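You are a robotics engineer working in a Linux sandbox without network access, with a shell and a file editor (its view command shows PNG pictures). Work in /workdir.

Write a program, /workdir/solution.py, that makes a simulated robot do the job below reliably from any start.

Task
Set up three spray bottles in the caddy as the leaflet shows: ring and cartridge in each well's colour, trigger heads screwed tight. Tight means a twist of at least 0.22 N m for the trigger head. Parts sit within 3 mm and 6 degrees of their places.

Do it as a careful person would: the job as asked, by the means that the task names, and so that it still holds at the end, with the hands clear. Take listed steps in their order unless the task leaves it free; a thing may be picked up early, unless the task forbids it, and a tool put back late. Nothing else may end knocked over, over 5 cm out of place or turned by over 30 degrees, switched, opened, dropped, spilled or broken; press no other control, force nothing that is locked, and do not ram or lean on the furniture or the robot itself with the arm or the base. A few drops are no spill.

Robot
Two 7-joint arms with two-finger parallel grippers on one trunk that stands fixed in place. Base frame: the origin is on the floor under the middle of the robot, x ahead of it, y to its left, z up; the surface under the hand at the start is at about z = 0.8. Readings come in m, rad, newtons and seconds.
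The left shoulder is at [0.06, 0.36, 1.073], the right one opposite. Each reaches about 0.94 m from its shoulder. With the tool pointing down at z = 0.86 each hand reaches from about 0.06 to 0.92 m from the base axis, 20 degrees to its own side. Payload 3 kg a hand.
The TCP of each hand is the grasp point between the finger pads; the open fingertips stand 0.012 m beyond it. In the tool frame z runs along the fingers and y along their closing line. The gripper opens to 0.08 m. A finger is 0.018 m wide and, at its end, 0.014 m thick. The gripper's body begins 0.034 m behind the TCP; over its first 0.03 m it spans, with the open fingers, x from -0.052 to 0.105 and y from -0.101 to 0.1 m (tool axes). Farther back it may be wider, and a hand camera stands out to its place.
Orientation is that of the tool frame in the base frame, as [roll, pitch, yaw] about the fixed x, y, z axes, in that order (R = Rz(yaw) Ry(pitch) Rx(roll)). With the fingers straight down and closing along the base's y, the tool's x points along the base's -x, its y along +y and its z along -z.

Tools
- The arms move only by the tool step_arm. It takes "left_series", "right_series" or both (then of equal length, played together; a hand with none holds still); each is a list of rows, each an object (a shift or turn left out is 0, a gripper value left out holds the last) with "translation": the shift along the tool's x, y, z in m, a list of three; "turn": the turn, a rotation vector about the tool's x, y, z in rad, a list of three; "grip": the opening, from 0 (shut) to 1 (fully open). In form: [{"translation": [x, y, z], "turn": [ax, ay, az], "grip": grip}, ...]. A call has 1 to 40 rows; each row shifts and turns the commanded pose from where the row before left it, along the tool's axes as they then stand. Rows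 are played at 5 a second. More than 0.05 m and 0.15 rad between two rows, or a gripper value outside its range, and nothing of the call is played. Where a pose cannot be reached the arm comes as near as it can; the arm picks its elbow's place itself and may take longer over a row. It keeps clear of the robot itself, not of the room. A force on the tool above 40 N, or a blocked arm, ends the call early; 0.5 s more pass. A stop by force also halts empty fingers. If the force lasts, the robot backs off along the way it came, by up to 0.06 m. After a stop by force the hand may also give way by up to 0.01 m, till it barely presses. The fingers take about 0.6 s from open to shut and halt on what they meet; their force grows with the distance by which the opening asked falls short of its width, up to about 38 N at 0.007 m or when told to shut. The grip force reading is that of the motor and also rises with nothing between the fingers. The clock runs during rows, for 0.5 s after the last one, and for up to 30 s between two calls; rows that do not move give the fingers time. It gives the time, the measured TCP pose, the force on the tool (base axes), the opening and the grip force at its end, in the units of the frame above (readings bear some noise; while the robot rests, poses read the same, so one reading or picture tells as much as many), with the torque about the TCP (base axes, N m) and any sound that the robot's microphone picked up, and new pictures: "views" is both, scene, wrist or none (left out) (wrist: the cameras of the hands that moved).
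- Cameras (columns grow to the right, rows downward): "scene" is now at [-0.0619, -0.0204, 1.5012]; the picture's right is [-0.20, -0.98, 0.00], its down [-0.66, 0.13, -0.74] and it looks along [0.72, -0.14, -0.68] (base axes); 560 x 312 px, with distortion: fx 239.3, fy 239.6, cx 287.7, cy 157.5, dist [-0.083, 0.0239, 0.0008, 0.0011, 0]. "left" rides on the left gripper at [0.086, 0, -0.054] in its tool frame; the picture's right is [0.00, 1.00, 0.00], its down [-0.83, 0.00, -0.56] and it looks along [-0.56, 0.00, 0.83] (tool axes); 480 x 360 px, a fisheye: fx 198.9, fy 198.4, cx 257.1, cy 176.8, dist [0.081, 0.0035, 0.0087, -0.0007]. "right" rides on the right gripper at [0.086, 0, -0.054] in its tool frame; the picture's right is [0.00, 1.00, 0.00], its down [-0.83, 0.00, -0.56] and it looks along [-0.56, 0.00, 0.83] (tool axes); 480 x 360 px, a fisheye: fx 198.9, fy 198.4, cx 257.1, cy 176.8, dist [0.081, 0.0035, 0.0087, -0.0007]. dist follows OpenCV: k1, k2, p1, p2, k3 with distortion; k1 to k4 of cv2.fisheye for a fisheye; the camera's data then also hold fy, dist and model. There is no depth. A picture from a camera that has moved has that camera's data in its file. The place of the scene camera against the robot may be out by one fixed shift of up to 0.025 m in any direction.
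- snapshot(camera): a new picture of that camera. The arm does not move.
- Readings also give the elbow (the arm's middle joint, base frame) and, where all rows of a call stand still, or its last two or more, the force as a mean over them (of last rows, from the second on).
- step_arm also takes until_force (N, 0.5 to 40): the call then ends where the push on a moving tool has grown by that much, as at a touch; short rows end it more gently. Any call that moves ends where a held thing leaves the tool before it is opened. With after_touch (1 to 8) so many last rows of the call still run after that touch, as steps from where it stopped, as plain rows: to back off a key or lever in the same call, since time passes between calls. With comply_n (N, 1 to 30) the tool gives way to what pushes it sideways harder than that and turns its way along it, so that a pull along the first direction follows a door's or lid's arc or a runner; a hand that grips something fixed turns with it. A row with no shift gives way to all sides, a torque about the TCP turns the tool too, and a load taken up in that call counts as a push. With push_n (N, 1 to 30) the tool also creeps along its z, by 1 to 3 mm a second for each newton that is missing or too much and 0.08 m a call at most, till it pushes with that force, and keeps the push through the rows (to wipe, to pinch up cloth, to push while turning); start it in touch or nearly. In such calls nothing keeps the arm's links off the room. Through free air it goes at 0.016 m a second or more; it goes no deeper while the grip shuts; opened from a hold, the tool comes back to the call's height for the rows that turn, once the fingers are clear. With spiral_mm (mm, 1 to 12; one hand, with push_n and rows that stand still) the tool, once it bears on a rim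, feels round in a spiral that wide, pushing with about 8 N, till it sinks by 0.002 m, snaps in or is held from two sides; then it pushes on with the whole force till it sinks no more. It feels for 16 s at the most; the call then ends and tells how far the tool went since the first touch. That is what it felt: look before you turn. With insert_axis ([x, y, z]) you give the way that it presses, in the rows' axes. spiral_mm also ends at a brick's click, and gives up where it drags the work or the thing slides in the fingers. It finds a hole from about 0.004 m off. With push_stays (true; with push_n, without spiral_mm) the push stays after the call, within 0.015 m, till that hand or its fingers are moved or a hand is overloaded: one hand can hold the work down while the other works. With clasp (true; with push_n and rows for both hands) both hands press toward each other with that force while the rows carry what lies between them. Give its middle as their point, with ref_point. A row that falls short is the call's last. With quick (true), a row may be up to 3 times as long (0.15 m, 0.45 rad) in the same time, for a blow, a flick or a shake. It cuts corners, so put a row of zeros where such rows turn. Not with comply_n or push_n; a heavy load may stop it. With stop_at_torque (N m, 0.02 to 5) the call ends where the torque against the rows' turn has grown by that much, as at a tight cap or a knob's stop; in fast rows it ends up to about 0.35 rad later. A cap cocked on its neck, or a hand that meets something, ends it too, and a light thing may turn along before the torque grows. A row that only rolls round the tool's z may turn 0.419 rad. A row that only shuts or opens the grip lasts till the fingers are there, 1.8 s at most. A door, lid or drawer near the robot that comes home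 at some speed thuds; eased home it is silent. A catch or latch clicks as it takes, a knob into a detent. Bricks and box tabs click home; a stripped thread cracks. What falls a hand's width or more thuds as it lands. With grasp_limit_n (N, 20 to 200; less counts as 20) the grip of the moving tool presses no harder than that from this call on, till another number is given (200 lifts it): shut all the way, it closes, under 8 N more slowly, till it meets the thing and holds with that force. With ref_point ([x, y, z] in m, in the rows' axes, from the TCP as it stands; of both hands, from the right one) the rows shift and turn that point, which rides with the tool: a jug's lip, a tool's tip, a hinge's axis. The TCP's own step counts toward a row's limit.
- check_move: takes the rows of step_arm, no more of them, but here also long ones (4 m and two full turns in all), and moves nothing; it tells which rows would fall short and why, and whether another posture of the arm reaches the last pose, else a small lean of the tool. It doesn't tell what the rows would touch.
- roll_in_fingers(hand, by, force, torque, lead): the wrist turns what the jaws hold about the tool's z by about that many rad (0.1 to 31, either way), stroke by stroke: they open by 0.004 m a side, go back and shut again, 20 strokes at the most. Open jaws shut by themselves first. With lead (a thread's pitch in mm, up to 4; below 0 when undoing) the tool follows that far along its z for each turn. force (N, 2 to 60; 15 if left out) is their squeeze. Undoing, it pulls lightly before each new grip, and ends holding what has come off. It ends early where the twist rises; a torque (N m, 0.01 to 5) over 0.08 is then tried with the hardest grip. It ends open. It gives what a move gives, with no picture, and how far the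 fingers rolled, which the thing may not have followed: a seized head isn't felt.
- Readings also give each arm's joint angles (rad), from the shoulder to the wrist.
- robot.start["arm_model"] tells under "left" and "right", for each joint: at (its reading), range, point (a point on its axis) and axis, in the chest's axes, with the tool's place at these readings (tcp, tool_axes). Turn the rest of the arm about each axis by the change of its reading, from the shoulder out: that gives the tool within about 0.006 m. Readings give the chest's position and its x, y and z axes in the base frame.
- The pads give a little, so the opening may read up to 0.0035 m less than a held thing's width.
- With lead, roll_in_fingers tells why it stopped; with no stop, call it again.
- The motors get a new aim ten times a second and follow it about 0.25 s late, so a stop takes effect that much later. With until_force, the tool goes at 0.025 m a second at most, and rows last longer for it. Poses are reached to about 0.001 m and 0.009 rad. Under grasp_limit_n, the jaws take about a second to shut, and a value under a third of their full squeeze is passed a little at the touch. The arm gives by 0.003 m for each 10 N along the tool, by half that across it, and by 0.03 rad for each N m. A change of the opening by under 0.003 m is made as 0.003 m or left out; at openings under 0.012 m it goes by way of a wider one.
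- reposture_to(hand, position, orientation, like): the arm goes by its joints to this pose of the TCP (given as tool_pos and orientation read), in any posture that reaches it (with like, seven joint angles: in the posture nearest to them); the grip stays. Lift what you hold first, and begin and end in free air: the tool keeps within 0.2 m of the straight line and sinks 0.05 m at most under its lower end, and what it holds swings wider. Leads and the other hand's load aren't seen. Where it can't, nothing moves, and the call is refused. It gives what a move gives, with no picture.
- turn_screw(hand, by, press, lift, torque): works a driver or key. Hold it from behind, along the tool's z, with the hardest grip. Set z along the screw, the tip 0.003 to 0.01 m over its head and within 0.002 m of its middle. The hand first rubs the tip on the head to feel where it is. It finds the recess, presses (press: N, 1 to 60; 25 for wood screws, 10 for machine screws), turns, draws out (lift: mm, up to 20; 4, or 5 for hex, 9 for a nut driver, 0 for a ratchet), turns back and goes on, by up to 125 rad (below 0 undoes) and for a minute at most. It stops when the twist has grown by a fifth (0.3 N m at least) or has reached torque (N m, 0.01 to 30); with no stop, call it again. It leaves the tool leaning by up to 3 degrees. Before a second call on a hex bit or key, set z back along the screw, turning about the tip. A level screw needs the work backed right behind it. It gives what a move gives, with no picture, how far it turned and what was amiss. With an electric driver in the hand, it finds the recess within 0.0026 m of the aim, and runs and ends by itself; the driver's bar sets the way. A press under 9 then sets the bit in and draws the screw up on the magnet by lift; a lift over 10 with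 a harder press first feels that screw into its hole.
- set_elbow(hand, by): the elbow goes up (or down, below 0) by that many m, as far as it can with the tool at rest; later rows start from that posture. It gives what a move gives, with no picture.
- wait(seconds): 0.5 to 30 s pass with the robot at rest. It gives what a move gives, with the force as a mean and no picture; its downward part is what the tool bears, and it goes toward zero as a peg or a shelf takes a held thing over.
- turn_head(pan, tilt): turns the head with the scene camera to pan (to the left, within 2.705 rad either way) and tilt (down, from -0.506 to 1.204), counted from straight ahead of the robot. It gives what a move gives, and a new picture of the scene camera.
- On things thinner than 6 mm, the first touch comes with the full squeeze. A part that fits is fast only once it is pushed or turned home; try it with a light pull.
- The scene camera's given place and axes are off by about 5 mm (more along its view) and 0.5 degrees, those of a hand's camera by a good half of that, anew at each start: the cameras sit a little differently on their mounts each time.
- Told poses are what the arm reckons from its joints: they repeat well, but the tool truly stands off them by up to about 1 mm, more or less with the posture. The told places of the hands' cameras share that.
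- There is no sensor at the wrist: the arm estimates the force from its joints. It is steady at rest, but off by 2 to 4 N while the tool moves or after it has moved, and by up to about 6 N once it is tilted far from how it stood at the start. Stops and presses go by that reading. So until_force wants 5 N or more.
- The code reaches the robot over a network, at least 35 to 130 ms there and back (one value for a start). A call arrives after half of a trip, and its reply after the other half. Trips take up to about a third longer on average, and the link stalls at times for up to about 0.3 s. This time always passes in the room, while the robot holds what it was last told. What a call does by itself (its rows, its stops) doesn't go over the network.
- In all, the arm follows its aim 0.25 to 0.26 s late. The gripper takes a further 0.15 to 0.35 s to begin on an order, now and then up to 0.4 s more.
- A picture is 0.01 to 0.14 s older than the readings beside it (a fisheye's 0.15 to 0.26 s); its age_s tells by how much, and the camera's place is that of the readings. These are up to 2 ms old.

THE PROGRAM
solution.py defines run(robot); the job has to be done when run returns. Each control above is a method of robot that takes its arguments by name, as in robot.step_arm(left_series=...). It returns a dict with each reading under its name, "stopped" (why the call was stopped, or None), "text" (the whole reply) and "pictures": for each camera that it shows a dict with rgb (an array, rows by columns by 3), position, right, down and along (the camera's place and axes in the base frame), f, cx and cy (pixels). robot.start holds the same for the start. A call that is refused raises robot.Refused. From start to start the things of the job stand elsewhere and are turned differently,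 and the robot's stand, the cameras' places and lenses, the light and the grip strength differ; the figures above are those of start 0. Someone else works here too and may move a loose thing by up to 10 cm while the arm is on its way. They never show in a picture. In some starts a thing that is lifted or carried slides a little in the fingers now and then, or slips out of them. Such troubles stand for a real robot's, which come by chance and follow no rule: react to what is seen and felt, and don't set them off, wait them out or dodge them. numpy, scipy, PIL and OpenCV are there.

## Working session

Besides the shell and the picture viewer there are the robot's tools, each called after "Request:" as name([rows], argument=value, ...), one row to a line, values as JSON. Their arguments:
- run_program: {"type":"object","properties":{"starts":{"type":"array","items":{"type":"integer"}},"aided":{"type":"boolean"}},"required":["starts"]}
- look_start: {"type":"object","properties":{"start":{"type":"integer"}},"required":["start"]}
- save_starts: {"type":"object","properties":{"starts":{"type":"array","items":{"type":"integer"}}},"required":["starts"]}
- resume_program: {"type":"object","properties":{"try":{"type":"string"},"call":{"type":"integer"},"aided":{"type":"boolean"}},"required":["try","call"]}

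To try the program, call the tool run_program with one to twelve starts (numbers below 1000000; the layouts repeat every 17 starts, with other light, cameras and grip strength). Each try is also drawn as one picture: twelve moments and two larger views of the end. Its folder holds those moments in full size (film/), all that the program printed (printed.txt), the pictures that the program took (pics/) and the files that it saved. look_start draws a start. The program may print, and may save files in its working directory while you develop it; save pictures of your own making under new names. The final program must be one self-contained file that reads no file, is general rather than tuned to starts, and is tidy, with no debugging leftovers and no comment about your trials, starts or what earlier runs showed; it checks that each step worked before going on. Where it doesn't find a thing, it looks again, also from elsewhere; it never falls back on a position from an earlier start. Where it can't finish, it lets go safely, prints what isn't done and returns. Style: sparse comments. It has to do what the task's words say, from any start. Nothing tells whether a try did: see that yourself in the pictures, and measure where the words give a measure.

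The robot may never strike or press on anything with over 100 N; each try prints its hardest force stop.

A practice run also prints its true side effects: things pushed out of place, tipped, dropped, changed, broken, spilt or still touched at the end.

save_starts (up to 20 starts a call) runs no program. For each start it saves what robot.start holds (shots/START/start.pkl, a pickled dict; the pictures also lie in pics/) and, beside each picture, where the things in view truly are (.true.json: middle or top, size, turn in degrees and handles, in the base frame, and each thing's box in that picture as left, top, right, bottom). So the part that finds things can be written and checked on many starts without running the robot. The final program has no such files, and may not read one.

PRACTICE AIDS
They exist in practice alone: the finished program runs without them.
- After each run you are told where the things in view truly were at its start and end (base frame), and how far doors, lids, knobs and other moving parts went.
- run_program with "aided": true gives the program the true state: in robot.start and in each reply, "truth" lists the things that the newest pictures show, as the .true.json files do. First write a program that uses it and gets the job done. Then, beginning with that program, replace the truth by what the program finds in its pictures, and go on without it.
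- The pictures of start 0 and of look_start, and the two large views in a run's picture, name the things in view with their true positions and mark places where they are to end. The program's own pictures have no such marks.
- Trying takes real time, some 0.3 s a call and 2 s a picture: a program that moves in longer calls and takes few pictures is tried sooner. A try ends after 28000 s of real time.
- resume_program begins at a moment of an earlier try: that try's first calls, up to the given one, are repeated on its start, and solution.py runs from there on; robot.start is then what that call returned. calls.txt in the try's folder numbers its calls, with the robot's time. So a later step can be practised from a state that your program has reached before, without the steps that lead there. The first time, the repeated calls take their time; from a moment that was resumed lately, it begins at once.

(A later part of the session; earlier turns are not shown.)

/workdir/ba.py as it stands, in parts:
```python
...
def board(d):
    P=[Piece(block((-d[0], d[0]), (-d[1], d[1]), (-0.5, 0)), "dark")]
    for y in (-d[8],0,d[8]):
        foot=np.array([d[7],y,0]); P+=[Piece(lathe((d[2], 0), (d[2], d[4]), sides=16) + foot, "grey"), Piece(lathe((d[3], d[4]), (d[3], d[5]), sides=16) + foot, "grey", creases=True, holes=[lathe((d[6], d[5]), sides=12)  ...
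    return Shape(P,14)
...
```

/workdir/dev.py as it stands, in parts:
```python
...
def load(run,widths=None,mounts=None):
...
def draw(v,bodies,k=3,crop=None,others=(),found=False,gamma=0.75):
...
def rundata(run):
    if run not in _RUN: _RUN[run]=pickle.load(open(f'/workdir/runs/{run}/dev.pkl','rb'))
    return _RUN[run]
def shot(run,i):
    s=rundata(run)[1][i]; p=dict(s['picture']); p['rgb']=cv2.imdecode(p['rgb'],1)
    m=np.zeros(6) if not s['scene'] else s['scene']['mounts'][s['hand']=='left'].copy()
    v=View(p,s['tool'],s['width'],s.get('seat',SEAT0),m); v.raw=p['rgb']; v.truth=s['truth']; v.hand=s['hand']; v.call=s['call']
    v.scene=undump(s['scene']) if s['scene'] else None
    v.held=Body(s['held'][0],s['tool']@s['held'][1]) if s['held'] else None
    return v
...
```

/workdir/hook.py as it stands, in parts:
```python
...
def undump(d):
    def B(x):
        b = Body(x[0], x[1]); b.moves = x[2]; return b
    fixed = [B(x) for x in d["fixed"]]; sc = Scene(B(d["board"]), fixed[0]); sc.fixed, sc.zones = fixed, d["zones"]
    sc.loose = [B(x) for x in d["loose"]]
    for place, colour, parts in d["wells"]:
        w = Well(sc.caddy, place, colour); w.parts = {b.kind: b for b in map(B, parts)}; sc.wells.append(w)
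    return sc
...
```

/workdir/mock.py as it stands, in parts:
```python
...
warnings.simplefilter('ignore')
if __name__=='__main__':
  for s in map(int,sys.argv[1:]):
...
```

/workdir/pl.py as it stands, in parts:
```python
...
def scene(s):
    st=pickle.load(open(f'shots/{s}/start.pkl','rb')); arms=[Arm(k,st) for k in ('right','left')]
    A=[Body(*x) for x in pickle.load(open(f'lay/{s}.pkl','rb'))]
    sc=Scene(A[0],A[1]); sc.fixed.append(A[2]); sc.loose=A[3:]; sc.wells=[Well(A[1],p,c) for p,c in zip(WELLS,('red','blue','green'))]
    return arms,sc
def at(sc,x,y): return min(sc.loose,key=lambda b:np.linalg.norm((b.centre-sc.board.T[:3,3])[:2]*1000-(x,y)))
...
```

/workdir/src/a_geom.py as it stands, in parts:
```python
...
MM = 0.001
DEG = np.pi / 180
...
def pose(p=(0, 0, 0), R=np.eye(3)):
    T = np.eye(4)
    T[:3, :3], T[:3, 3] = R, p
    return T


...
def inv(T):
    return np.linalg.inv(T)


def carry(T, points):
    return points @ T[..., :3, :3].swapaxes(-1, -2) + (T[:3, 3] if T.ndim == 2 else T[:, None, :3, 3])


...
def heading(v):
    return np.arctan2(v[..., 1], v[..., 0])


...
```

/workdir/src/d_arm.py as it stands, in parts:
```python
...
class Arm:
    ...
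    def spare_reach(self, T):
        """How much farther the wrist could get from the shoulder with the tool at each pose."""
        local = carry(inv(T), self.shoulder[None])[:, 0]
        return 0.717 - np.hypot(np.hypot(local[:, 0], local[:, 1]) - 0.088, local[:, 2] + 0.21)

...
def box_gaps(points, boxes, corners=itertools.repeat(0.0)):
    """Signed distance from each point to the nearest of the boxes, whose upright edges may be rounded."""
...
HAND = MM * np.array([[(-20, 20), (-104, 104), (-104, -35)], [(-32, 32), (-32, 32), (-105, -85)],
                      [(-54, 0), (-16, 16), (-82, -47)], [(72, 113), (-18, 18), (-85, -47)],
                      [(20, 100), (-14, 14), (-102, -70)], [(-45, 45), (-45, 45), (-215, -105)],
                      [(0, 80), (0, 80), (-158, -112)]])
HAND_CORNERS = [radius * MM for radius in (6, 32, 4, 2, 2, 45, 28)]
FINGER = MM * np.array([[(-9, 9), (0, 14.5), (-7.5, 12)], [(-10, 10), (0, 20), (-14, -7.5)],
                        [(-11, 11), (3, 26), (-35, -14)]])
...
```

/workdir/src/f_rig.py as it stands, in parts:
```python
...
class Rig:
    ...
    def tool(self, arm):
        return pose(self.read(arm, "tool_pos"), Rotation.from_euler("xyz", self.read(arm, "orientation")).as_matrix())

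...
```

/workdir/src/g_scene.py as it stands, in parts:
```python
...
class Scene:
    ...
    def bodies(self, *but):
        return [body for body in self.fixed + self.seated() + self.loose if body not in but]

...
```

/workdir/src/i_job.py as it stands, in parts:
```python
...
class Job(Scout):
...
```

View /workdir/runs/026_start4/film.png

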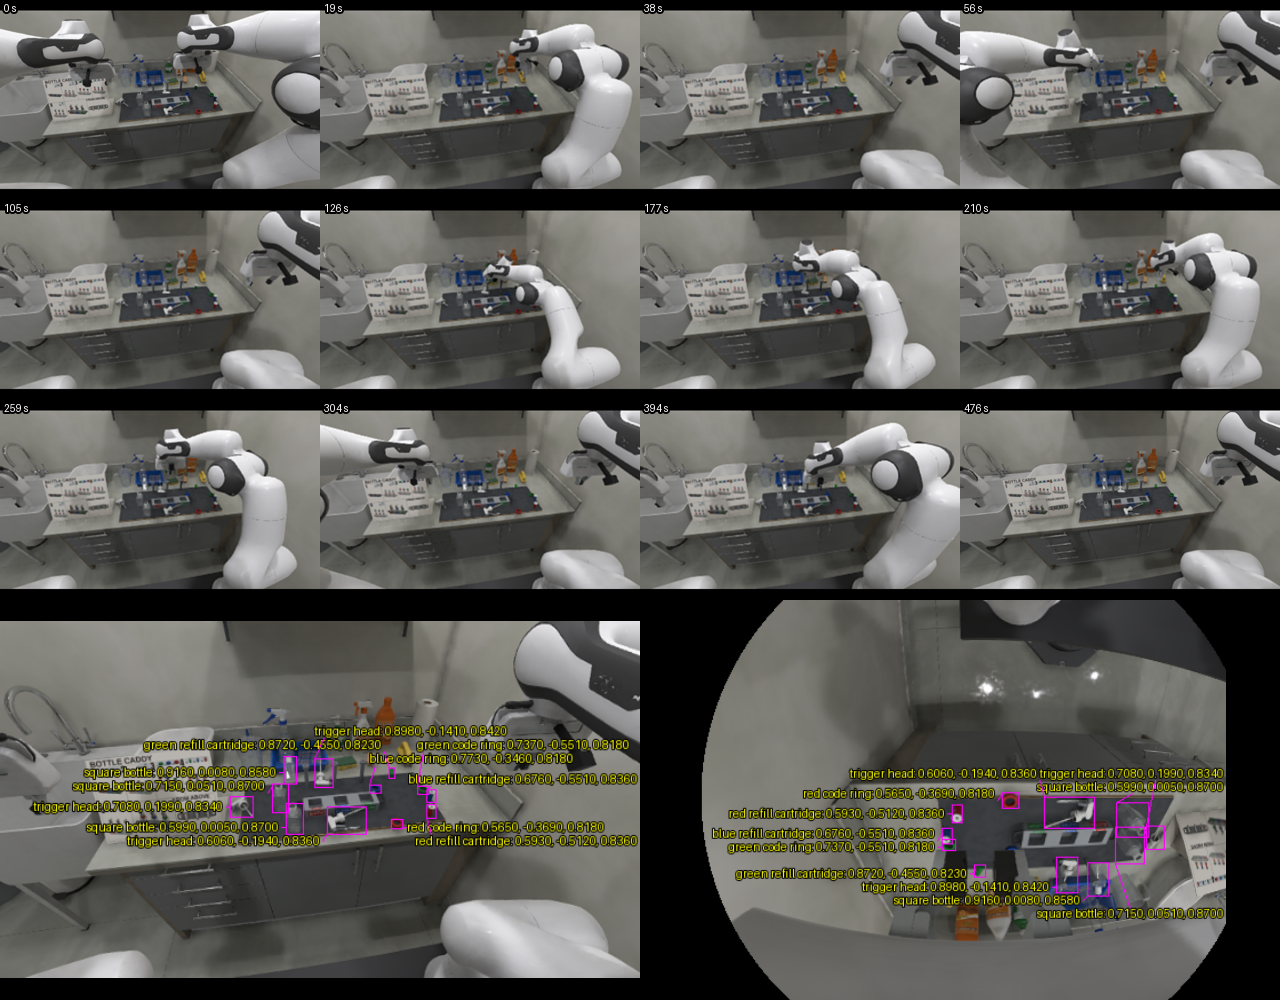

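```bash
cd /workdir; cat runs/026_start4/log.txt | cut -c1-200 | sed -n 2,40p; grep -n "^5[0-9]\|^8[0-9]" runs/026_start4/calls.txt | cut -c1-200 | head -30
```

```text
[46 72s c65] PLAN head [157   5  23] -> mat [ -85 -195   39] right cost 42 rough True w4 o80 z37 tilt 31/24
[51 112s c66]   track head #11 s0.67 d[-1.1  0.3] 0.4 err[-1.2  0.4 -0.2] tilt 100/100 yaw -179.0
[54 116s c66]   track head #12 s0.60 d[-0.4 -0. ] -0.1 err[-1.6  0.4 -0.2] tilt 100/100 yaw -179.0
[57 123s c66] TROUBLE the fingers missed the head
[58 126s c66]   slide off [ 0.5 -2.  -2.8] [-0.1 -0.5  0.6] [ 1.  -1.2 -1.1]
[74 152s c82] FOUND hH[ -4 372]t105:0.80 rC[-127 -332]t0:0.80 gC[ 124 -263]t0:0.79 bR[  56 -165]t0:0.79 gR[  20 -371]t0:0.77 rR[-155 -189]t0:0.77 bC[ -44 -371]t0:0.76 hH[-114  -13]t101:0.76 bB[-121  1
[74 152s c90] PLAN head [155  -4  25] -> mat [ 125 -345   39] right cost 33 rough True w59 o71 z125 tilt 14/11
[80 182s c90]   track head #17 s0.75 d[ 0.  -0.3] -0.0 err[-0.2 -1.1  1.5] tilt 102/101 yaw 156.0
[83 185s c90]   track head #18 s0.76 d[0.1 0.2] 0.2 err[-0.1 -0.8  1.5] tilt 102/101 yaw 156.0
[86 190s c91]   stop: step_arm stopped in row 3 (right hand): F; the 
[86 194s c91]   slide off [ -0.5   0.3 -59.7] [ 0.1 -0.  -0. ] [ 2.9  2.1 -0.1]
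[86 194s c91] TROUBLE the right hand was stopped or lost its part on the way up
[87 194s c91]   stop: step_arm stopped in row 1 (right hand): F; the 
[87 196s c91]   slide off [ -0.2  -0.1 -68.6] [0.2 0.5 0.1] [ 1.6  0.4 -2.8]
[90 197s c92]   stop: reposture_to stopped (right hand): the held thing left the tool; the commanded pose is now the measured
[90 199s c92] TROUBLE the right arm was stopped (stopped (right hand): the held thing left the tool; the commanded pose is now the measured one)
[91 202s c92]   slide off [-0.3  4.  11.9] [ 0.3 -0.9  0.2] [ 2.1 -0.5 -1.7]
[97 213s c95] TROUBLE the head slipped out of the fingers
[111 236s c118] FOUND hH[ -4 372]t105:0.80 rC[-127 -332]t0:0.80 bR[  53 -166]t1:0.82 gR[  17 -371]t0:0.81 rR[-155 -189]t0:0.77 bC[ -44 -371]t0:0.81 hH[-114  -14]t101:0.76 bB[-121  186]t0:0.69 bB[ -5 2
[148 312s c130]   track bottle #35 s0.17 d[-1.3 -1.3] -0.0 err[ 84.6 -86.3   3.9] tilt 0/0 yaw 77.0
[148 312s c131]   track bottle #35 s0.20 d[-1.8 -2.2] 0.0 err[  84.1 -187.3    3.8] tilt 0/0 yaw 77.0
[148 312s c131]   track bottle #35 s0.20 d[-0.9  1.7] 0.0 err[  85.  -283.3    3.7] tilt 0/0 yaw 77.0
[191 430s c193] FOUND hH[-13 379]t105:0.74 rC[-127 -333]t0:0.83 bR[  53 -166]t0:0.80 gR[  18 -372]t0:0.78 rR[-155 -190]t0:0.77 bC[ -44 -372]t0:0.81 hH[-114  -14]t102:0.76 bB[-121  185]t0:0.64 bB[ -5 2
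[191 430s c200] PLAN head [178  40  30] -> mat [ 143 -225   38] right cost 49 rough True w4 o13 z65 tilt 26/19
[198 463s c201]   track head #47 s0.71 d[ 0.8 -1.6] -0.1 err[ 0.7 -0.5  0.6] tilt 106/106 yaw 170.0
[201 465s c201]   track head #48 s0.61 d[-0.  0.] 0.1 err[ 0.7 -0.5  0.6] tilt 106/106 yaw 170.0
[202 465s c201]   stop: step_arm stopped in row 2 (right hand): F; the 
[202 469s c201]   slide off [ 0.2 -0.8 10.5] [-0.6  0.1  0.2] [ 0.7 -1.  -0.3]
[202 469s c201] TROUBLE the hand met something on its way to the head
[205 476s c201] END
50:50 112.2 s wait
51:51 112.2 s snapshot
52:52 114.8 s step_arm
53:53 115.8 s wait
54:54 115.9 s snapshot
55:55 119.2 s step_arm
56:56 120.9 s step_arm
57:57 122.9 s step_arm
58:58 126.2 s step_arm
59:59 127.7 s reposture_to
80:80 182.4 s snapshot
81:81 184.0 s step_arm
82:82 185.1 s wait
83:83 185.2 s snapshot
84:84 188.3 s step_arm
85:85 190.0 s step_arm
86:86 194.2 s step_arm
87:87 195.8 s step_arm
88:88 196.9 s wait
89:89 197.0 s snapshot
```

```bash
cd /workdir; cat vw.py; cat > sh.py <<'EOF'
from dev import *
import sys
def show(run,ids,out='v/a.png',k=1.4,over=True,cols=3,crop=None):
    ims=[]
    for i in ids:
        v=shot(run,i); B=([v.scene.board]+v.scene.bodies()+([v.held] if v.held else [])) if (over and v.scene) else []
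        im=draw(v,B,k=k,crop=crop); cv2.putText(im,f'#{i}',(4,16),0,.6,(255,255,0),2); ims.append(im)
    while len(ims)%cols: ims.append(0*ims[0])
    cv2.imwrite(out,np.vstack([np.hstack(ims[r:r+cols]) for r in range(0,len(ims),cols)])[...,::-1])
if __name__=='__main__':
    a=sys.argv; ids=[int(x) for x in a[2].split(',')]; show(a[1],ids,k=float(a[3]) if len(a)>3 else 1.4,over=(len(a)<5 or a[4]=='1'),cols=min(len(ids),int(a[5]) if len(a)>5 else 2))
EOF
python sh.py 026_start4 11,12,17,18,19,20 1.3 0 3
```

```text
import sys,cv2,numpy as np
def sheet(ims,out,cols=2,scale=2,flip=True,gamma=0.75):
    L=[]
    for im in ims:
        if isinstance(im,str): im=cv2.imread(im)[:,:,::-1]
        im=np.ascontiguousarray(im)
        if flip: im=im[::-1,::-1]
        im=cv2.resize(im,None,fx=scale,fy=scale,interpolation=cv2.INTER_CUBIC) if scale!=1 else im
        L.append((255*(im/255.)**gamma).astype(np.uint8))
    h=max(i.shape[0] for i in L); w=max(i.shape[1] for i in L)
    rows=(len(L)+cols-1)//cols
    W=np.zeros((rows*h,cols*w,3),np.uint8)
    for k,im in enumerate(L): W[k//cols*h:k//cols*h+im.shape[0],k%cols*w:k%cols*w+im.shape[1]]=im
    cv2.imwrite(out,W[:,:,::-1])
```

View /workdir/v/a.png

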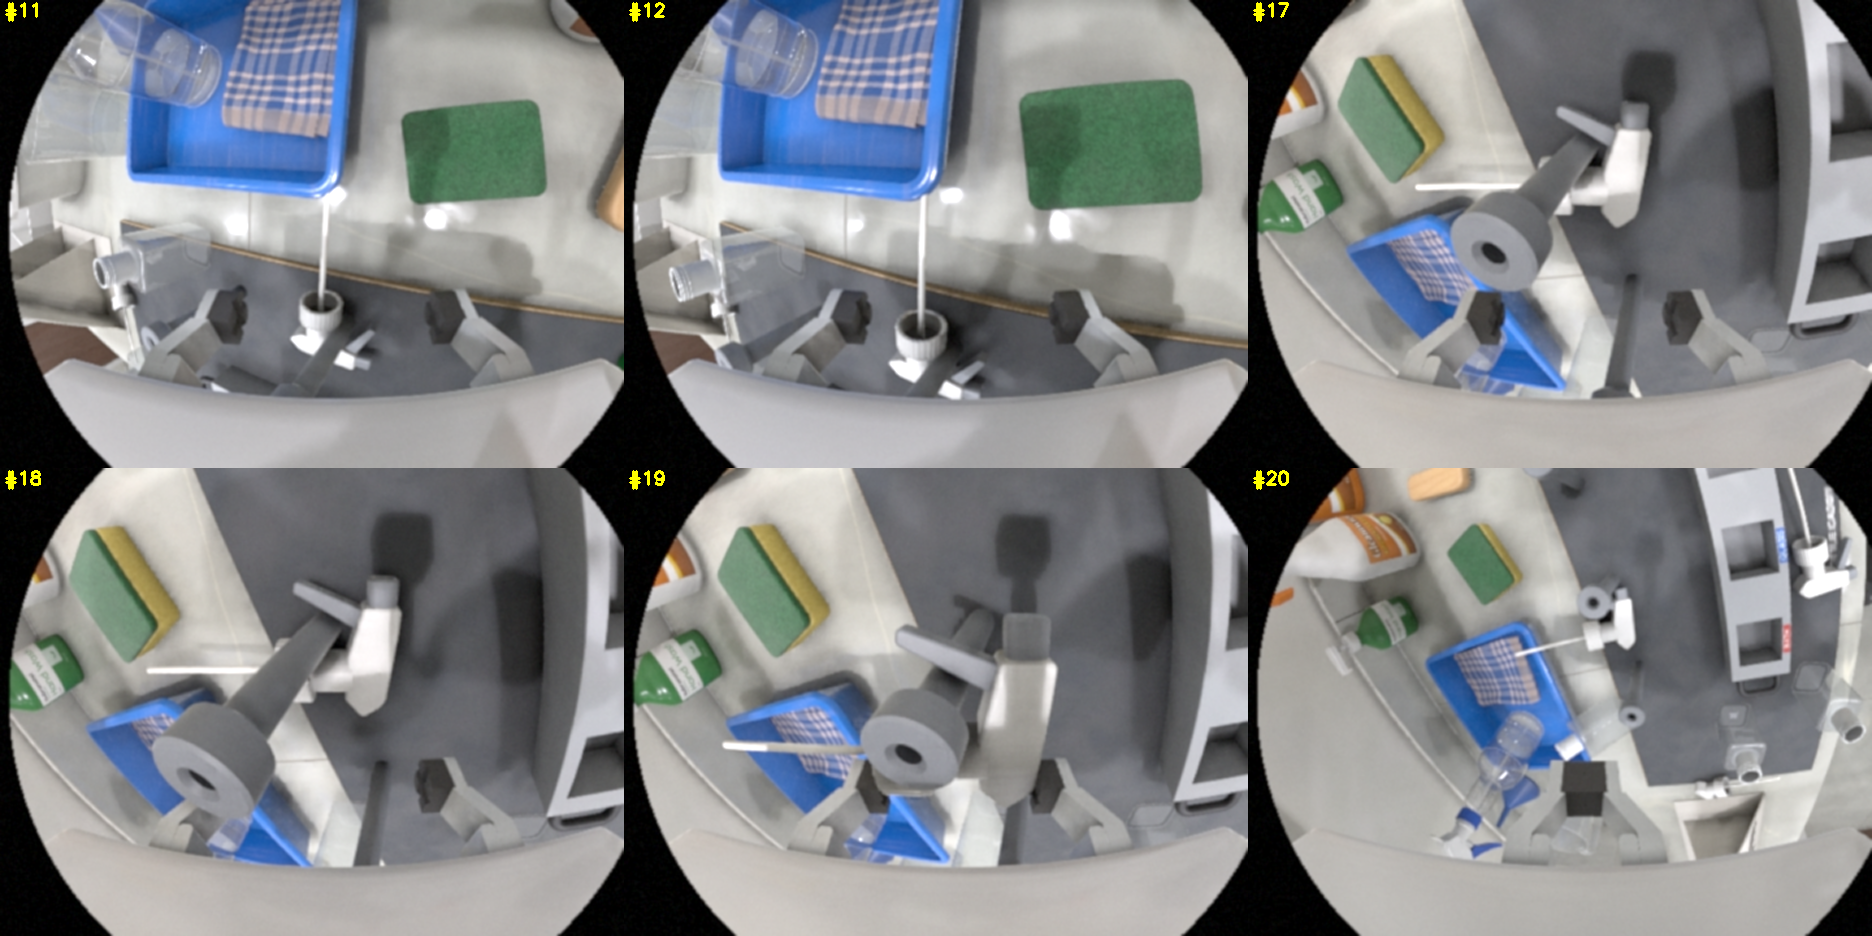

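```bash
cd /workdir; grep -E "PLAN|TROUBLE|refused|FAST|stop:|slide off" runs/026_start11/log.txt | grep -v "F; the" | cut -c1-170 | sed 's/rough //; s/stop: step_arm//' | head -90
```

```text
[43 72s c72] PLAN head [51 -6 25] -> mat [ -47 -357   39] right cost 65 True w4 o15 z61 tilt 11/11
[56 126s c74] TROUBLE the head has swung in the fingers
[62 137s c77] TROUBLE the head has swung in the fingers
[68 147s c80] TROUBLE the head has swung in the fingers
[75 160s c83]   slide off [-0.2  0.2 25.4] [ 0.7 -2.1 -0. ] [-0.2  0.  -0.5]
[76 161s c83]   slide off [ 0.3 -0.4  1.6] [-0.4  0.5  0. ] [ 0.2 -0.4 -0.6]
[83 171s c91] PLAN red ring [ 170 -142    2] -> mat [-110  210    4] right cost 27 True w44 o57 z14 tilt 10/33
[91 194s c92]   slide off [-3.3 -0.9  5.1] [ 0.6  2.4 -0. ] [16.9 -2.   0.5]
[91 194s c92] TROUBLE the hand met something on its way to the red ring
[92 194s c92]     heard: thud
[92 197s c92]   slide off [ 1.5  1.7 -0.5] [-0.6 -2.3  0.5] [ 0.9 -0.2  0. ]
[108 223s c103] PLAN red ring [ 171 -143    2] -> mat [ -92 -209    0] right cost 20 True w7 o23 z15 tilt 14/10
[125 263s c104]   slide off [-0.   0.2  4. ] [ 0.   0.  -0.1] [-0.6 -1.  -0.9]
[129 269s c107] PLAN bottle [-133   41   58] -> well [ -36 -100    4] right cost 0 False w49 o66 z82 tilt 0/0
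[148 303s c109] PLAN bottle [ -7 245  58] -> well [-35   0   4] right cost 1 False w49 o66 z82 tilt 0/0
[164 333s c111] PLAN bottle [-10 366  58] -> well [-34 100   4] left cost 2 False w49 o66 z82 tilt 0/0
[184 372s c115] PLAN green ring [-105 -388    6] -> well [ -36 -100   91] right cost 3 False w44 o58 z14 tilt 0/0
[190 385s c116] TROUBLE the green ring is no longer where it was
[204 407s c124] PLAN red ring [ -90 -210    6] -> well [-35 101  91] right cost 3 False w44 o58 z14 tilt 0/0
[223 448s c127] PLAN blue ring [  67 -367    6] -> well [-34   0  91] right cost 3 False w44 o58 z14 tilt 0/0
[228 454s c127] TROUBLE the blue ring is no longer where it was
[242 477s c132] PLAN blue ring [  59 -367    6] -> well [-34   1  91] right cost 3 False w44 o58 z14 tilt 0/0
[261 514s c134] PLAN green ring [-117 -400    2] -> well [-35 -99  91] right cost 3 False w44 o58 z14 tilt 21/0
[283 555s c139] PLAN red cartridge [-145  -46   25] -> well [-34 100  89] right cost 2 False w28 o42 z48 tilt 0/0
[289 565s c139] TROUBLE the red cartridge is no longer where it was
[353 700s c184] PLAN blue cartridge [ 151 -326   24] -> well [-35   0  88] right cost 3 False w28 o42 z48 tilt 15/15
[372 737s c191] PLAN green cartridge [190 -56   1] -> mat [-105  268   11] right cost 18 True w20 o27 z27 tilt 20/19
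[378 754s c192]   slide off [ 1.  -1.1 13.4] [ 0.5  1.  -0.4] [ 4.  -0.9 -0.6]
[378 754s c192] TROUBLE the hand met something on its way to the green cartridge
[379 755s c192]   slide off [ 19.7   5.4 -85.1] [-0.2  0.5 -0.6] [ 0.6  1.7 -0.3]
[446 876s c222] PLAN green cartridge [191 -56   0] -> mat [-105  268   11] right cost 33 True w20 o37 z24 tilt 18/19
[452 893s c223]   slide off [ 1.  -2.8  9.1] [ 0.7  0.9 -0.6] [ 3.8 -0.7 -0.1]
[452 893s c223] TROUBLE the hand met something on its way to the green cartridge
[453 898s c223]   slide off [-2.   2.6 -0.8] [-0.8 -0.8  0.6] [-1.7  1.3  0. ]
[499 973s c250] PLAN green cartridge [193 -56   0] -> mat [-117  346   11] right cost 47 True w20 o31 z23 tilt 18/17
[506 1005s c251]   slide off [ 1.   0.5 15.6] [ 0.5  0.1 -0.5] [-1.6  0.4 -0.1]
[506 1005s c251] TROUBLE the hand met something on its way to the green cartridge
[573 1130s c282] PLAN green cartridge [194 -56  -1] -> mat [-106  268   11] right cost 62 True w20 o33 z22 tilt 18/19
[578 1146s c283]   slide off [ 0.7 -0.9 10.8] [ 0.8  1.2 -0.4] [ 9.2 -1.3  0.1]
[578 1146s c283] TROUBLE the hand met something on its way to the green cartridge
[579 1147s c283]   slide off [ 20.5  -1.2 -85.6] [-0.5  0.4 -0.4] [ 0.5  0.5 -0.7]
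[645 1263s c306] PLAN green cartridge [195 -56   0] -> mat [-106  268   11] right cost 77 True w20 o27 z11 tilt 14/15
[651 1278s c306]   slide off [-0.1 -2.6  7. ] [ 0.7  1.9 -1.1] [10.7 -2.2 -0.5]
[651 1278s c306] TROUBLE the hand met something on its way to the green cartridge
```

```bash
cd /workdir; sed -n '1,32p' runs/026_start11/log.txt | cut -c1-330; grep -E "track (green ring|blue ring|red cart|green cart)" runs/026_start11/log.txt | cut -c1-140 | head -24; cat > tl.py <<'EOF'
from dev import *
import sys
# prints when the truth of things changes between shots
S=rundata(sys.argv[1])[1]; last={}
for i,s in enumerate(S):
    out=[]
    for t in s['truth'] or []:
        c=np.array(t['centre']); L=last.setdefault(t['name'],[])
        n=3 if t['name'] in('square bottle','trigger head') else 1
        d=[np.linalg.norm(c-x) for x in L]
        if len(L)<n and (not d or min(d)>.03): L.append(c); continue
        k=int(np.argmin(d))
        if d[k]>float(sys.argv[2])/1000 and (len(sys.argv)<4 or any(w in t['name'] for w in sys.argv[3:])): out.append(f"{t['name'][:18]} {np.round((c-L[k])*1000).astype(int)}"); L[k]=c
    if out: print(f"#{i} c{s['call']}",'; '.join(out))
EOF
python tl.py 026_start11 1.5 caddy
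```

```text
[43 72s c51] FOUND hH[-150 -138]t102:0.80 bC[ 154 -325]t0:0.79 hH[51 -6]t101:0.76 bR[  63 -367]t0:0.76 rR[ 170 -142]t25:0.76 hH[ 93 298]t101:0.76 rC[-149  -47]t0:0.75 gR[-108 -388]t0:0.72 bB[-10 245]t0:0.70 bB[-137   40]t0:0.65 bB[-14 366]t0:0.57 gC[185 -56]t83:0.68 missing [] fixed 2
[43 72s c72] PLAN head [51 -6 25] -> mat [ -47 -357   39] right cost 65 rough True w4 o15 z61 tilt 11/11
[48 111s c72]   track head #11 s0.68 d[0.6 0.3] -0.0 err[0.4 0.7 0.4] tilt 101/101 yaw 67.0
[56 126s c74]   grip #12 w2.9 s0.65  [ 3.3 -0.  11.4] [  0.  -13.3   0. ] err[0.1 1.1 5. ] tilt 88/102 yaw 28.0
[56 126s c74] TROUBLE the head has swung in the fingers
[62 137s c77]   grip #14 w2.9 s0.77  [-2.2  0.  -8. ] [-0.   8.2 -0. ] err[2.1 0.2 2.2] tilt 109/115 yaw 2.0
[62 137s c77] TROUBLE the head has swung in the fingers
[68 147s c80]   grip #16 w3.1 s0.81  [ 4.3 -0.  28.8] [  0.  -14.6   0. ] err[ 1.9 -0.  -6.8] tilt 87/107 yaw -6.0
[68 147s c80] TROUBLE the head has swung in the fingers
[74 157s c83]   grip #18 w3.1 s0.48  [-1.7  0.   7.7] [-0.  -7.5 -0. ] err[ 1.6  0.1 -4.9] tilt 94/122 yaw 4.0
[75 157s c83]   stop: step_arm stopped in row 5 (right hand): F; the 
[75 160s c83]   slide off [-0.2  0.2 25.4] [ 0.7 -2.1 -0. ] [-0.2  0.  -0.5]
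[75 160s c83]   enter left 23.4 w2.7 err[ 1.6  0.1 -4.9] tilt 94/122 yaw 4.0
[76 161s c83]   slide off [ 0.3 -0.4  1.6] [-0.4  0.5  0. ] [ 0.2 -0.4 -0.6]
[78 162s c84]   grip #19 w2.9 s0.58  [ 0.7 -0.  -4.8] [ 0.   8.6 -0. ] err[ -1.9  -1.  -12.2] tilt 110/128 yaw 8.0
[79 165s c84]   enter left -2.0 w2.7 err[ -1.9  -1.  -12.2] tilt 110/128 yaw 8.0
[83 171s c84]   track head #20 s0.80 d[-3.4 -1.1] -0.4 err[-0.1 -0.6  0. ] tilt 101/101 yaw 16.0
[83 171s c91] PLAN red ring [ 170 -142    2] -> mat [-110  210    4] right cost 27 rough True w44 o57 z14 tilt 10/33
[90 190s c92]   track red ring #21 s0.65 d[-0.6 -0.1] -3.7 err[-0.3 -0.1 -0.8] tilt 25/25 yaw 143.0
[91 190s c92]   stop: step_arm stopped in row 2 (right hand): F; the 
[91 194s c92]   slide off [-3.3 -0.9  5.1] [ 0.6  2.4 -0. ] [16.9 -2.   0.5]
[91 194s c92] TROUBLE the hand met something on its way to the red ring
[92 194s c92]   stop: step_arm  heard: thud
[92 197s c92]   slide off [ 1.5  1.7 -0.5] [-0.6 -2.3  0.5] [ 0.9 -0.2  0. ]
[108 223s c95] FOUND hH[-146 -137]t102:0.80 bC[ 158 -324]t0:0.79 bR[  66 -367]t0:0.76 rR[ 171 -143]t22:0.77 hH[ 97 299]t101:0.76 rC[-146  -47]t0:0.75 gR[-105 -388]t0:0.72 bB[ -7 245]t0:0.70 bB[-133   41]t0:0.65 bB[-10 366]t0:0.57 gC[189 -56]t87:0.62 hH[ -35 -257]t101:0.76 missing [] fixed 2
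[108 223s c103] PLAN red ring [ 171 -143    2] -> mat [ -92 -209    0] right cost 20 rough True w7 o23 z15 tilt 14/10
[115 244s c104]   track red ring #26 s0.77 d[ 0.  -0.4] 2.8 err[ 0.3 -0.6 -0.2] tilt 22/22 yaw 146.0
[125 260s c104]   stop: step_arm stopped in row 11 (right hand): F; the
[125 263s c104]   slide off [-0.   0.2  4. ] [ 0.   0.  -0.1] [-0.6 -1.  -0.9]
[125 263s c104]   enter left 2.0 w9.7 err[-0.9  1.2  1.8] tilt 0/1 yaw -109.0
[129 269s c105]   track red ring #28 s0.75 d[ 1.1 -0.9] -2.2 err[0.6 0.3 0.2] tilt 0/0 yaw -109.0
[129 269s c107] PLAN bottle [-133   41   58] -> well [ -36 -100    4] right cost 0 rough False w49 o66 z82 tilt 0/0
[190 385s c116]   track green ring #38 s0.12 d[ 1.7 -1.6] -0.0 err[13.8 11.1  4.2] tilt 0/23 yaw -152.0
[228 454s c127]   track blue ring #46 s0.23 d[1.  0.7] 0.0 err[8.3 1.6 0.2] tilt 0/0 yaw -104.0
[246 487s c132]   track blue ring #51 s0.71 d[ 0.7 -0. ] -0.0 err[0.8 0.1 0.2] tilt 0/0 yaw -104.0
[261 514s c133]   track blue ring #53 s0.72 d[ 0.1 -0.3] 0.0 err[0.2 0.2 0.7] tilt 0/0 yaw -11.0
[267 524s c134]   track green ring #54 s0.72 d[-0.1 -0.4] 1.8 err[-0.4 -0.7  0.2] tilt 21/23 yaw -152.0
[283 555s c135]   track green ring #56 s0.67 d[ 0.1 -0.2] -0.0 err[0.1 0.7 0.6] tilt 0/0 yaw 13.0
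[289 565s c139]   track red cartridge #57 s0.09 d[0.1 1.7] 0.0 err[102.6  71.5 812.3] tilt 0/180 yaw 162.0
[365 724s c185]   track blue ring #77 s0.69 d[ 0.1 -0.4] 0.0 err[ 0.4 -0.   0.7] tilt 0/0 yaw -11.0
[377 750s c192]   track green cartridge #79 s0.55 d[-1.9 -0.3] 1.3 err[-2.3 -0.8  0.7] tilt 86/86 yaw -88.0
[451 890s c223]   track green cartridge #98 s0.51 d[-2.2 -0.8] 1.2 err[-2.6 -1.1 -0.2] tilt 86/86 yaw -88.0
[505 1001s c251]   track green cartridge #112 s0.58 d[-2.2 -1. ] 0.9 err[-2.3 -1.1 -0.4] tilt 85/86 yaw -88.0
[577 1142s c283]   track green cartridge #131 s0.57 d[-3.9 -1.3] -2.0 err[-3.5 -1.1 -0.8] tilt 87/86 yaw -88.0
[650 1274s c306]   track green cartridge #150 s0.53 d[-2.6 -0.7] -1.5 err[-2.5 -0.8 -0.1] tilt 86/86 yaw -88.0
#23 c102 bottle caddy board [-4  0  0]
#27 c124 bottle caddy [-4  0  0]
#99 c459 bottle caddy board [-3  0  0]
#114 c517 bottle caddy [-2  0  0]
#132 c586 bottle caddy board [-2  0  0]
```

```bash
cd /workdir; python tl.py 026_start11 1.5 "red refill" "green code" "blue code" "blue refill"; python - <<'EOF'
from dev import *
S=rundata('026_start11')[1]
for i,s in enumerate(S[:60]):
    for t in s['truth'] or []:
        if t['name'].startswith('red refill'): print(i,s['call'],t['centre'],t['tilt'],end=' | ')
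EOF
sed -n '88,96p' runs/026_start11/calls.txt; grep -n "thud" runs/026_start11/log.txt | cut -c1-100
```

```text
#22 c99 red refill cartrid [-103  -70 -812]; blue code ring [-7 -1  0]; blue refill cartri [-7 -2  0]; green code ring [-12 -13  -4]
#52 c254 blue code ring [-94 367 149]
#53 c261 blue code ring [  0   0 -59]
#55 c276 green code ring [ 81 301 153]
#56 c283 green code ring [  1  -1 -59]
#77 c365 blue refill cartri [-187  327  149]
#78 c372 blue refill cartri [  2  -1 -74]
#99 c459 blue code ring [-2  1  0]; blue refill cartri [-3  1  0]; green code ring [-2  1  0]
#132 c586 blue refill cartri [-2  0  0]
0 6 [0.571, -0.277, 0.836] 0 | 1 10 [0.571, -0.277, 0.836] 0 | 2 13 [0.571, -0.277, 0.836] 0 | 3 17 [0.571, -0.277, 0.836] 0 | 4 20 [0.571, -0.277, 0.836] 0 | 5 23 [0.571, -0.277, 0.836] 0 | 6 27 [0.571, -0.277, 0.836] 0 | 7 33 [0.571, -0.277, 0.836] 0 | 8 37 [0.571, -0.277, 0.836] 0 | 9 40 [0.571, -0.277, 0.836] 0 | 10 43 [0.571, -0.277, 0.836] 0 | 11 48 [0.571, -0.277, 0.836] 0 | 12 56 [0.571, -0.277, 0.836] 0 | 13 59 [0.571, -0.277, 0.836] 0 | 14 62 [0.571, -0.277, 0.836] 0 | 15 65 [0.571, -0.277, 0.836] 0 | 16 68 [0.571, -0.277, 0.836] 0 | 17 71 [0.571, -0.277, 0.836] 0 | 18 74 [0.571, -0.277, 0.836] 0 | 19 78 [0.571, -0.277, 0.836] 0 | 20 83 [0.571, -0.277, 0.836] 0 | 21 90 [0.571, -0.277, 0.836] 0 | 22 99 [0.468, -0.347, 0.024] 180 | 23 102 [0.468, -0.347, 0.024] 180 | 24 105 [0.468, -0.347, 0.024] 180 | 25 108 [0.468, -0.347, 0.024] 180 | 26 115 [0.468, -0.347, 0.024] 180 | 27 124 [0.468, -0.347, 0.024] 180 | 28 129 [0.468, -0.347, 0.024] 180 | 29 135 [0.468, -0.347, 0.024] 180 | 30 141 [0.468, -0.347, 0.024] 180 | 31 148 [0.468, -0.347, 0.024] 180 | 32 151 [0.468, -0.347, 0.024] 180 | 33 157 [0.468, -0.347, 0.024] 180 | 34 164 [0.468, -0.347, 0.024] 180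 | 35 170 [0.468, -0.347, 0.024] 180 | 36 177 [0.468, -0.347, 0.024] 180 | 37 184 [0.468, -0.347, 0.024] 180 | 38 190 [0.468, -0.347, 0.024] 180 | 39 195 [0.468, -0.347, 0.024] 180 | 40 198 [0.468, -0.347, 0.024] 180 | 41 201 [0.468, -0.347, 0.024] 180 | 42 204 [0.468, -0.347, 0.024] 180 | 43 208 [0.468, -0.347, 0.024] 180 | 44 216 [0.468, -0.347, 0.024] 180 | 45 223 [0.468, -0.347, 0.024] 180 | 46 228 [0.468, -0.347, 0.024] 180 | 47 233 [0.468, -0.347, 0.024] 180 | 48 236 [0.468, -0.347, 0.024] 180 | 49 239 [0.468, -0.347, 0.024] 180 | 50 242 [0.468, -0.347, 0.024] 180 | 51 246 [0.468, -0.347, 0.024] 180 | 52 254 [0.468, -0.347, 0.024] 180 | 53 261 [0.468, -0.347, 0.024] 180 | 54 267 [0.468, -0.347, 0.024] 180 | 55 276 [0.468, -0.347, 0.024] 180 | 56 283 [0.468, -0.347, 0.024] 180 | 57 289 [0.468, -0.347, 0.024] 180 | 58 294 [0.468, -0.347, 0.024] 180 | 59 297 [0.468, -0.347, 0.024] 180 | 88 189.1 s step_arm
89 190.2 s wait
90 190.2 s snapshot
91 193.8 s step_arm
92 196.7 s step_arm
93 198.3 s reposture_to
94 200.7 s reposture_to
95 203.1 s reposture_to
96 205.5 s reposture_to
23:[92 194s c92]   stop: step_arm  heard: thud
```

```bash
cd /workdir; export OMP_NUM_THREADS=1; cat > rp.py <<'EOF'
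from pl import *
class Still:
    class Refused(Exception): pass
    def __init__(s,start): s.start=start
def job_at(run,call):
    st=pickle.load(open(f'runs/{run}/start.pkl','rb')); j=Job(Still(st)); d=[d for d in rundata(run)[0] if d['call']==call][0]; j.scene=undump(d); return j
def parts(T,opening,P):
    L=carry(inv(T),P); o={}
    for n,b,r in zip(('palm','flange','plug','camera','boom','wrist','knob'),HAND,HAND_CORNERS):
        g=box_gaps(L,b[None],[r]); k=g.argmin(); o[n]=(g[k],L[k])
    F=np.c_[L[:,0],abs(L[:,1])-opening/2,L[:,2]]; g=box_gaps(F,FINGER); o['finger']=(g.min(),L[g.argmin()])
    return ' '.join(f'{n} {g*1000:.1f}@{np.round(l*1000).astype(int)}' for n,(g,l) in sorted(o.items(),key=lambda x:x[1][0])[:3])
EOF
cat > t31.py <<'EOF'
from rp import *
run='026_start11'
for call,sh,off in ((83,21,(-3.3,-.9,5.1)),(372,79,(1,-1.1,13.4)),(446,98,(1,-2.8,9.1)),(499,112,(1,.5,15.6))):
    j=job_at(run,call); v=shot(run,sh); sc=j.scene
    b=at(sc,*((170,-142) if call==83 else (190,-56)))
    tb=[t for t in v.truth if t['name'].endswith('board')][0]
    print(call,'board err',(sc.board.centre-tb['centre'])[:2]*1000,tb['yaw'],heading(sc.board.T[:3,0])/DEG,'tool',(v.tool[:3,3]-sc.board.T[:3,3])*1000,'z',v.tool[:3,2],'x',v.tool[:3,0],'w',v.raw is None or rundata(run)[1][sh]['width'])
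    op=rundata(run)[1][sh]['width']
    for dz in (0,30,50,60,70):
        T=pose((0,0,-dz*MM))@v.tool; print('   ',dz,parts(T,op,sc.board.skin),'spare',j.arms[0].spare_reach(T[None])*1000)
EOF
python t31.py
```

```text
83 board err [-0.3768  0.0585] -90.0 0.08589694760163791 tool [ 171.3933 -148.2305   67.5616] z [ 0.1395  0.1171 -0.9833] x [0.9834 0.0997 0.1514] w 0.0572
    0 plug 9.3@[-45 -25 -44] palm 11.6@[-32 -38 -48] finger 22.5@[-33 -37 -41] spare [1.3746]
    30 palm 7.1@[-27 -41 -78] plug 9.3@[-44 -25 -50] flange 14.2@[-33 -31 -80] spare [0.7868]
    50 palm 4.0@[-24 -43 -97] wrist 5.0@[ -36  -31 -101] plug 9.0@[-44 -25 -46] spare [-0.301]
    60 wrist -0.8@[ -29  -34 -109] palm 3.7@[ -24  -43 -100] plug 9.2@[-44 -25 -49] spare [-1.0528]
    70 wrist -0.9@[ -27  -35 -119] palm 3.4@[ -23  -43 -102] plug 9.4@[-44 -25 -51] spare [-1.9427]
372 board err [-0.2458 -0.3412] -90.0 -0.3846207886925214 tool [191.7302 -56.6245  76.8865] z [ 0.3295  0.064  -0.942 ] x [ 0.9442 -0.0217  0.3288] w 0.0273
    0 palm 26.4@[-46  61 -60] plug 29.8@[-58 -45 -57] finger 44.1@[-52 -52 -46] spare [19.1964]
    30 palm 16.5@[-37  59 -88] wrist 24.5@[-42  48 -89] plug 29.7@[-56 -45 -63] spare [17.8651]
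    50 palm 10.5@[ -30   58 -107] wrist 13.8@[ -35   47 -108] flange 27.0@[ -35   47 -108] spare [16.2652]
    60 palm 9.7@[ -29  -62 -109] wrist 11.3@[ -32   46 -118] flange 26.8@[ -34   47 -110] spare [15.2528]
    70 wrist 8.9@[ -29   46 -127] palm 10.3@[ -28  -62 -111] knob 23.6@[ -23   57 -126] spare [14.0997]
446 board err [-0.133  -0.3732] -90.0 -0.3265737534348523 tool [189.828  -68.1851  62.0364] z [ 0.3031  0.0231 -0.9527] x [ 0.9526 -0.0362  0.3022] w 0.0373
    0 palm 21.0@[-41  52 -69] plug 23.0@[-52  39 -72] flange 33.4@[-46  42 -71] spare [17.2584]
    30 wrist 11.6@[-37  41 -99] palm 11.9@[-32  51 -98] plug 22.8@[-50  39 -79] spare [15.499]
    50 wrist 5.7@[ -31   40 -118] palm 10.0@[ -28   51 -110] flange 21.2@[ -34   40 -111] spare [13.6173]
    60 wrist 3.6@[ -28   40 -128] palm 10.0@[ -30   51 -104] flange 21.5@[ -33   40 -113] spare [12.4654]
    70 wrist 1.6@[ -25   39 -137] palm 9.6@[ -29   51 -106] knob 19.8@[ -20   50 -136] spare [11.1737]
499 board err [ 0.0463 -0.0059] -90.0 -0.2966691757312463 tool [191.486  -56.4523  76.3726] z [ 0.3071  0.0096 -0.9516] x [ 0.9516 -0.0124  0.307 ] w 0.0313
    0 plug 27.4@[-59 -42 -58] palm 27.6@[-48  64 -56] finger 43.8@[-52 -50 -47] spare [17.3714]
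    30 palm 18.4@[-38  64 -84] plug 26.5@[-52 -42 -79] wrist 27.4@[-44 -45 -85] spare [16.2044]
    50 palm 12.3@[ -32   64 -103] wrist 14.4@[ -38  -45 -104] plug 26.5@[-51 -42 -83] spare [14.7151]
    60 palm 11.7@[ -32   64 -105] wrist 12.5@[ -35  -46 -113] plug 26.4@[-52 -42 -78] spare [13.7584]
    70 wrist 10.8@[ -32  -46 -123] palm 11.5@[ -31   64 -107] plug 26.4@[-52 -42 -80] spare [12.6609]
```

```bash
cd /workdir; sed -n '/^class Piece/,$p' src/a_geom.py
```

```text
class Piece:
    """A convex solid of one tone. Holes are outlines on its top face, darker than the face."""

    def __init__(self, points, tone, holes=(), creases=False, clear=False):
        self.hull = ConvexHull(points * MM)
        self.corners = self.hull.points[self.hull.vertices]
        self.planes = np.unique(np.round(self.hull.equations, 7), axis=0)
        self.centre = self.corners.mean(0)
        self.radius = np.linalg.norm(self.corners - self.centre, axis=1).max()
        self.tone, self.holes, self.creases, self.clear = tone, holes, creases, clear

    def edges(self, step):
        """Rows of point, tangent, the two face normals, the way out of the tone, crease flag."""
        hull = self.hull
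        for i, near in enumerate(hull.neighbors):
            for k, j in enumerate(near):
                n1, n2 = hull.equations[i, :3], hull.equations[j, :3]
                if i < j and n1 @ n2 < 0.9999:
                    a, b = hull.points[np.delete(hull.simplices[i], k)]
                    for p in along(a, b, step):
                        yield np.r_[p, unit(b - a), n1, n2, unit(n1 + n2), self.creases and n1 @ n2 < 0.6]
        for hole in self.holes:
            for a, b in zip(hole * MM, np.roll(hole, -1, 0) * MM):
                for p in along(a, b, step):
                    yield np.r_[p, unit(b - a), Z, -Z, np.cross(Z, unit(b - a)), 2]

    def skin(self, step):
        points = []
        for a, b, c in self.hull.points[self.hull.simplices]:
            n = int(max(np.linalg.norm(u - v) for u, v in ((a, b), (b, c), (c, a))) / step * 1.5) + 1
            i, j = np.triu_indices(n + 1)
            points.append(a + np.outer(i, b - a) / n + np.outer(j - i, c - a) / n)
        points = np.vstack([self.corners] + points)
        return points[np.unique(np.floor(points / step), axis=0, return_index=True)[1]]

    def depth(self, points):
        return -(points @ self.planes[:, :3].T + self.planes[:, 3]).max(-1)

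    def hides(self, eye, points, near=1.2 * MM):
        """Whether the lines from the points to the eye pass through the solid."""
        height = points @ self.planes[:, :3].T + self.planes[:, 3]
        slope = unit(eye - points) @ self.planes[:, :3].T
        with np.errstate(divide="ignore", invalid="ignore"):
            t = -(height + 0.1 * MM) / slope
        enter = np.where(slope < 0, t, -np.inf).max(1)
        leave = np.where(slope >= 0, t, np.inf).min(1)
        return (leave > enter) & (leave > near) & (enter < np.linalg.norm(eye - points, axis=1))


class Shape:
    def __init__(self, pieces, step):
        self.pieces = pieces
        rows = []
        for piece in pieces:
            own = np.array([np.r_[row, CHANNEL.get(piece.tone, -1)] for row in piece.edges(step * MM)])
            for other in pieces:
                if other is not piece and other.tone == piece.tone:
                    own = own[other.depth(own[:, :3]) < -0.3 * MM]
            rows.append(own)
        rows = np.vstack(rows)
        self.point, self.tangent, self.face1, self.face2, self.out = rows[:, :15].reshape(-1, 5, 3).swapaxes(0, 1)
        self.mark, self.channel = rows[:, 15].astype(int), rows[:, 16].astype(int)
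        self.corners = np.vstack([piece.corners for piece in pieces])
        self.centre = (self.corners.min(0) + self.corners.max(0)) / 2
        self.radius = np.linalg.norm(self.corners - self.centre, axis=1).max()
        self.middle = np.average([p.centre for p in pieces], 0, [p.hull.volume for p in pieces])
        self.opaque = not any(piece.clear for piece in pieces)
        self.enough = 0.5 if self.opaque else 0.38
        self.skin = np.vstack([piece.skin(max(4, min(step, 8)) * MM) for piece in pieces if piece.radius < 0.3])

    def only(self, chosen):
        """Keeps the chosen edge samples."""
        for name in ("point", "tangent", "face1", "face2", "out", "mark", "channel"):
            setattr(self, name, getattr(self, name)[chosen])
        return self

    def hides(self, eye, points):
        hidden = np.zeros(len(points), bool)
        ray = unit(eye - points)
        for piece in self.pieces:
            close = np.linalg.norm(np.cross(piece.centre - points, ray), axis=1) < piece.radius
            if close.any() and not piece.clear:
                hidden[close] |= piece.hides(eye, points[close])
        return hidden

    def outline(self, eye):
        """The edge samples seen from the eye, and which of them border the tone."""
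        one, other = (np.sum((eye - self.point) * face, 1) > 0 for face in (self.face1, self.face2))
        rim = np.where(self.mark == 2, one, one != other)
        seen = np.flatnonzero(rim | (one & other & (self.mark == 1)))
        seen = seen[~self.hides(eye, self.point[seen] + np.outer(self.mark[seen] == 2, 1.5 * MM * Z))]
        return seen, rim[seen]


def ring_shape(colour):
    wall = lathe((14.7, 0), (21.7, 0), (14.7, 12.4), (21.7, 12)).reshape(4, 24, 3)
    return Shape([Piece(wall[:, [k - 2, k - 1, k]].reshape(-1, 3), colour, creases=True) for k in range(0, 24, 2)], 3.5)


def cartridge_shape(colour):
    return Shape([Piece(lathe((8.9, 0), (10.6, 1), (10.6, 46.8)), colour),
                  Piece(lathe((13.6, 46.8), (13.6, 48.6)), "white", holes=[lathe((3, 47.2), sides=12)])], 3)


def post_pieces(foot):
    return [Piece(lathe((7.9, 0), (7.9, 101), sides=16) + foot, "grey"),
            Piece(lathe((13.9, 101), (13.9, 113), sides=16) + foot, "grey", creases=True,
                  holes=[lathe((3.8, 113), sides=12) + foot])]


def pads_shape():
    """The outer edges of the open fingers' dark pads, in the tool frame."""
    shape = Shape([Piece(block((-9.4, 9.7), (41 * side, 48.8 * side), (-5.1, 8.7)), "dark") for side in (-1, 1)], 1.5)
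    return shape.only(abs(shape.point[:, 1]) > 42 * MM)


POSTS = [np.array([115, y, 0]) for y in (-120, 0, 120)]
WELLS = [np.array([0, y, 39.2]) for y in (100, 0, -100)]
SHAPES = {
    "bottle": Shape([
        Piece(np.vstack([rounded(24.7, 9.3, 0), rounded(24.7, 9.3, 83.4), rounded(23.6, 8.2, 84.5)]), "glass", clear=True),
        Piece(lathe((18, 85.1), (18, 85.6)), "white"),
        Piece(lathe((13.4, 85.1), (13.8, 115.2)), "white", holes=[lathe((11.4, 115.2))])], 4),
    "head": Shape([
        Piece(lathe((1.9, 0), (1.9, 93.3), sides=12), "white"),
        Piece(lathe((17.8, 93.3), (17.8, 111.5)), "white"),
        Piece(lathe((11.6, 111.5), (11.6, 133)), "white"),
        Piece(slab(9.1, (-24.5, 139.6), (-23, 143.6), (-15.4, 151.3), (-8.1, 152.3), (37.2, 154.6), (37.4, 137.7),
                   (12.6, 130.5), (-14.1, 130.7)), "white"),
        Piece(block((37, 50.6), (-6.1, 6.1), (140.2, 152.2)), "grey"),
        Piece(slab(4.7, (23.9, 137.8), (35.4, 137.8), (49, 106), (44.2, 104.6)), "grey")], 4),
    "caddy": Shape([Piece(block((-36, 36), (-144.9, 144.9), (0, 39.2)), "white", creases=True,
                          holes=[square(26, *well) for well in WELLS])], 7),
    "board": Shape([Piece(block((-157.5, 157.5), (-387.4, 387.4), (-0.5, 0)), "dark")]
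                   + [piece for post in POSTS for piece in post_pieces(post)], 14),
    "leaflet": Shape([Piece(slab(208, (-96, 2), (51, 2), (55, 267)), "grey", creases=True),
                      Piece(block((-96, 98), (-208, 208), (0, 2)), "grey")], 12),
    "post": Shape(post_pieces(np.zeros(3))[1:], 2),
    "tube": Shape([Piece(lathe((1.9, 0), (1.9, 93.3)), "grey")], 2),
    "pads": pads_shape(),
}
SHAPES["held head"] = Shape([Piece(lathe((17.8, 93.3), (17.8, 111.5), sides=48), "grey", creases=True)]
                            + SHAPES["head"].pieces[2:], 4)
SHAPES["tube"].only(SHAPES["tube"].point[:, 2] < 30 * MM)
SHAPES["board"].skin = MM * np.vstack([lathe(*((14, z) for z in np.linspace(4, 114, 15)), (7, 114), sides=14) + post
                                       for post in POSTS])
for _colour in COLOURS:
    SHAPES[_colour + " ring"] = ring_shape(_colour)
    SHAPES[_colour + " cartridge"] = cartridge_shape(_colour)


class Body:
    def __init__(self, name, T):
        self.name, self.T, self.shape = name, T, SHAPES[name]
        self.kind = name.split()[-1]
        self.views, self.score, self.moves, self.failed = [], 0.0, 0, []

    @property
    def centre(self):
        return carry(self.T, self.shape.centre)

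    @property
    def skin(self):
        return carry(self.T, self.shape.skin)

    def at(self, T):
        return Body(self.name, T)

    def hides(self, eye, points):
        back = inv(self.T)
        return self.shape.hides(carry(back, eye), carry(back, points))
```

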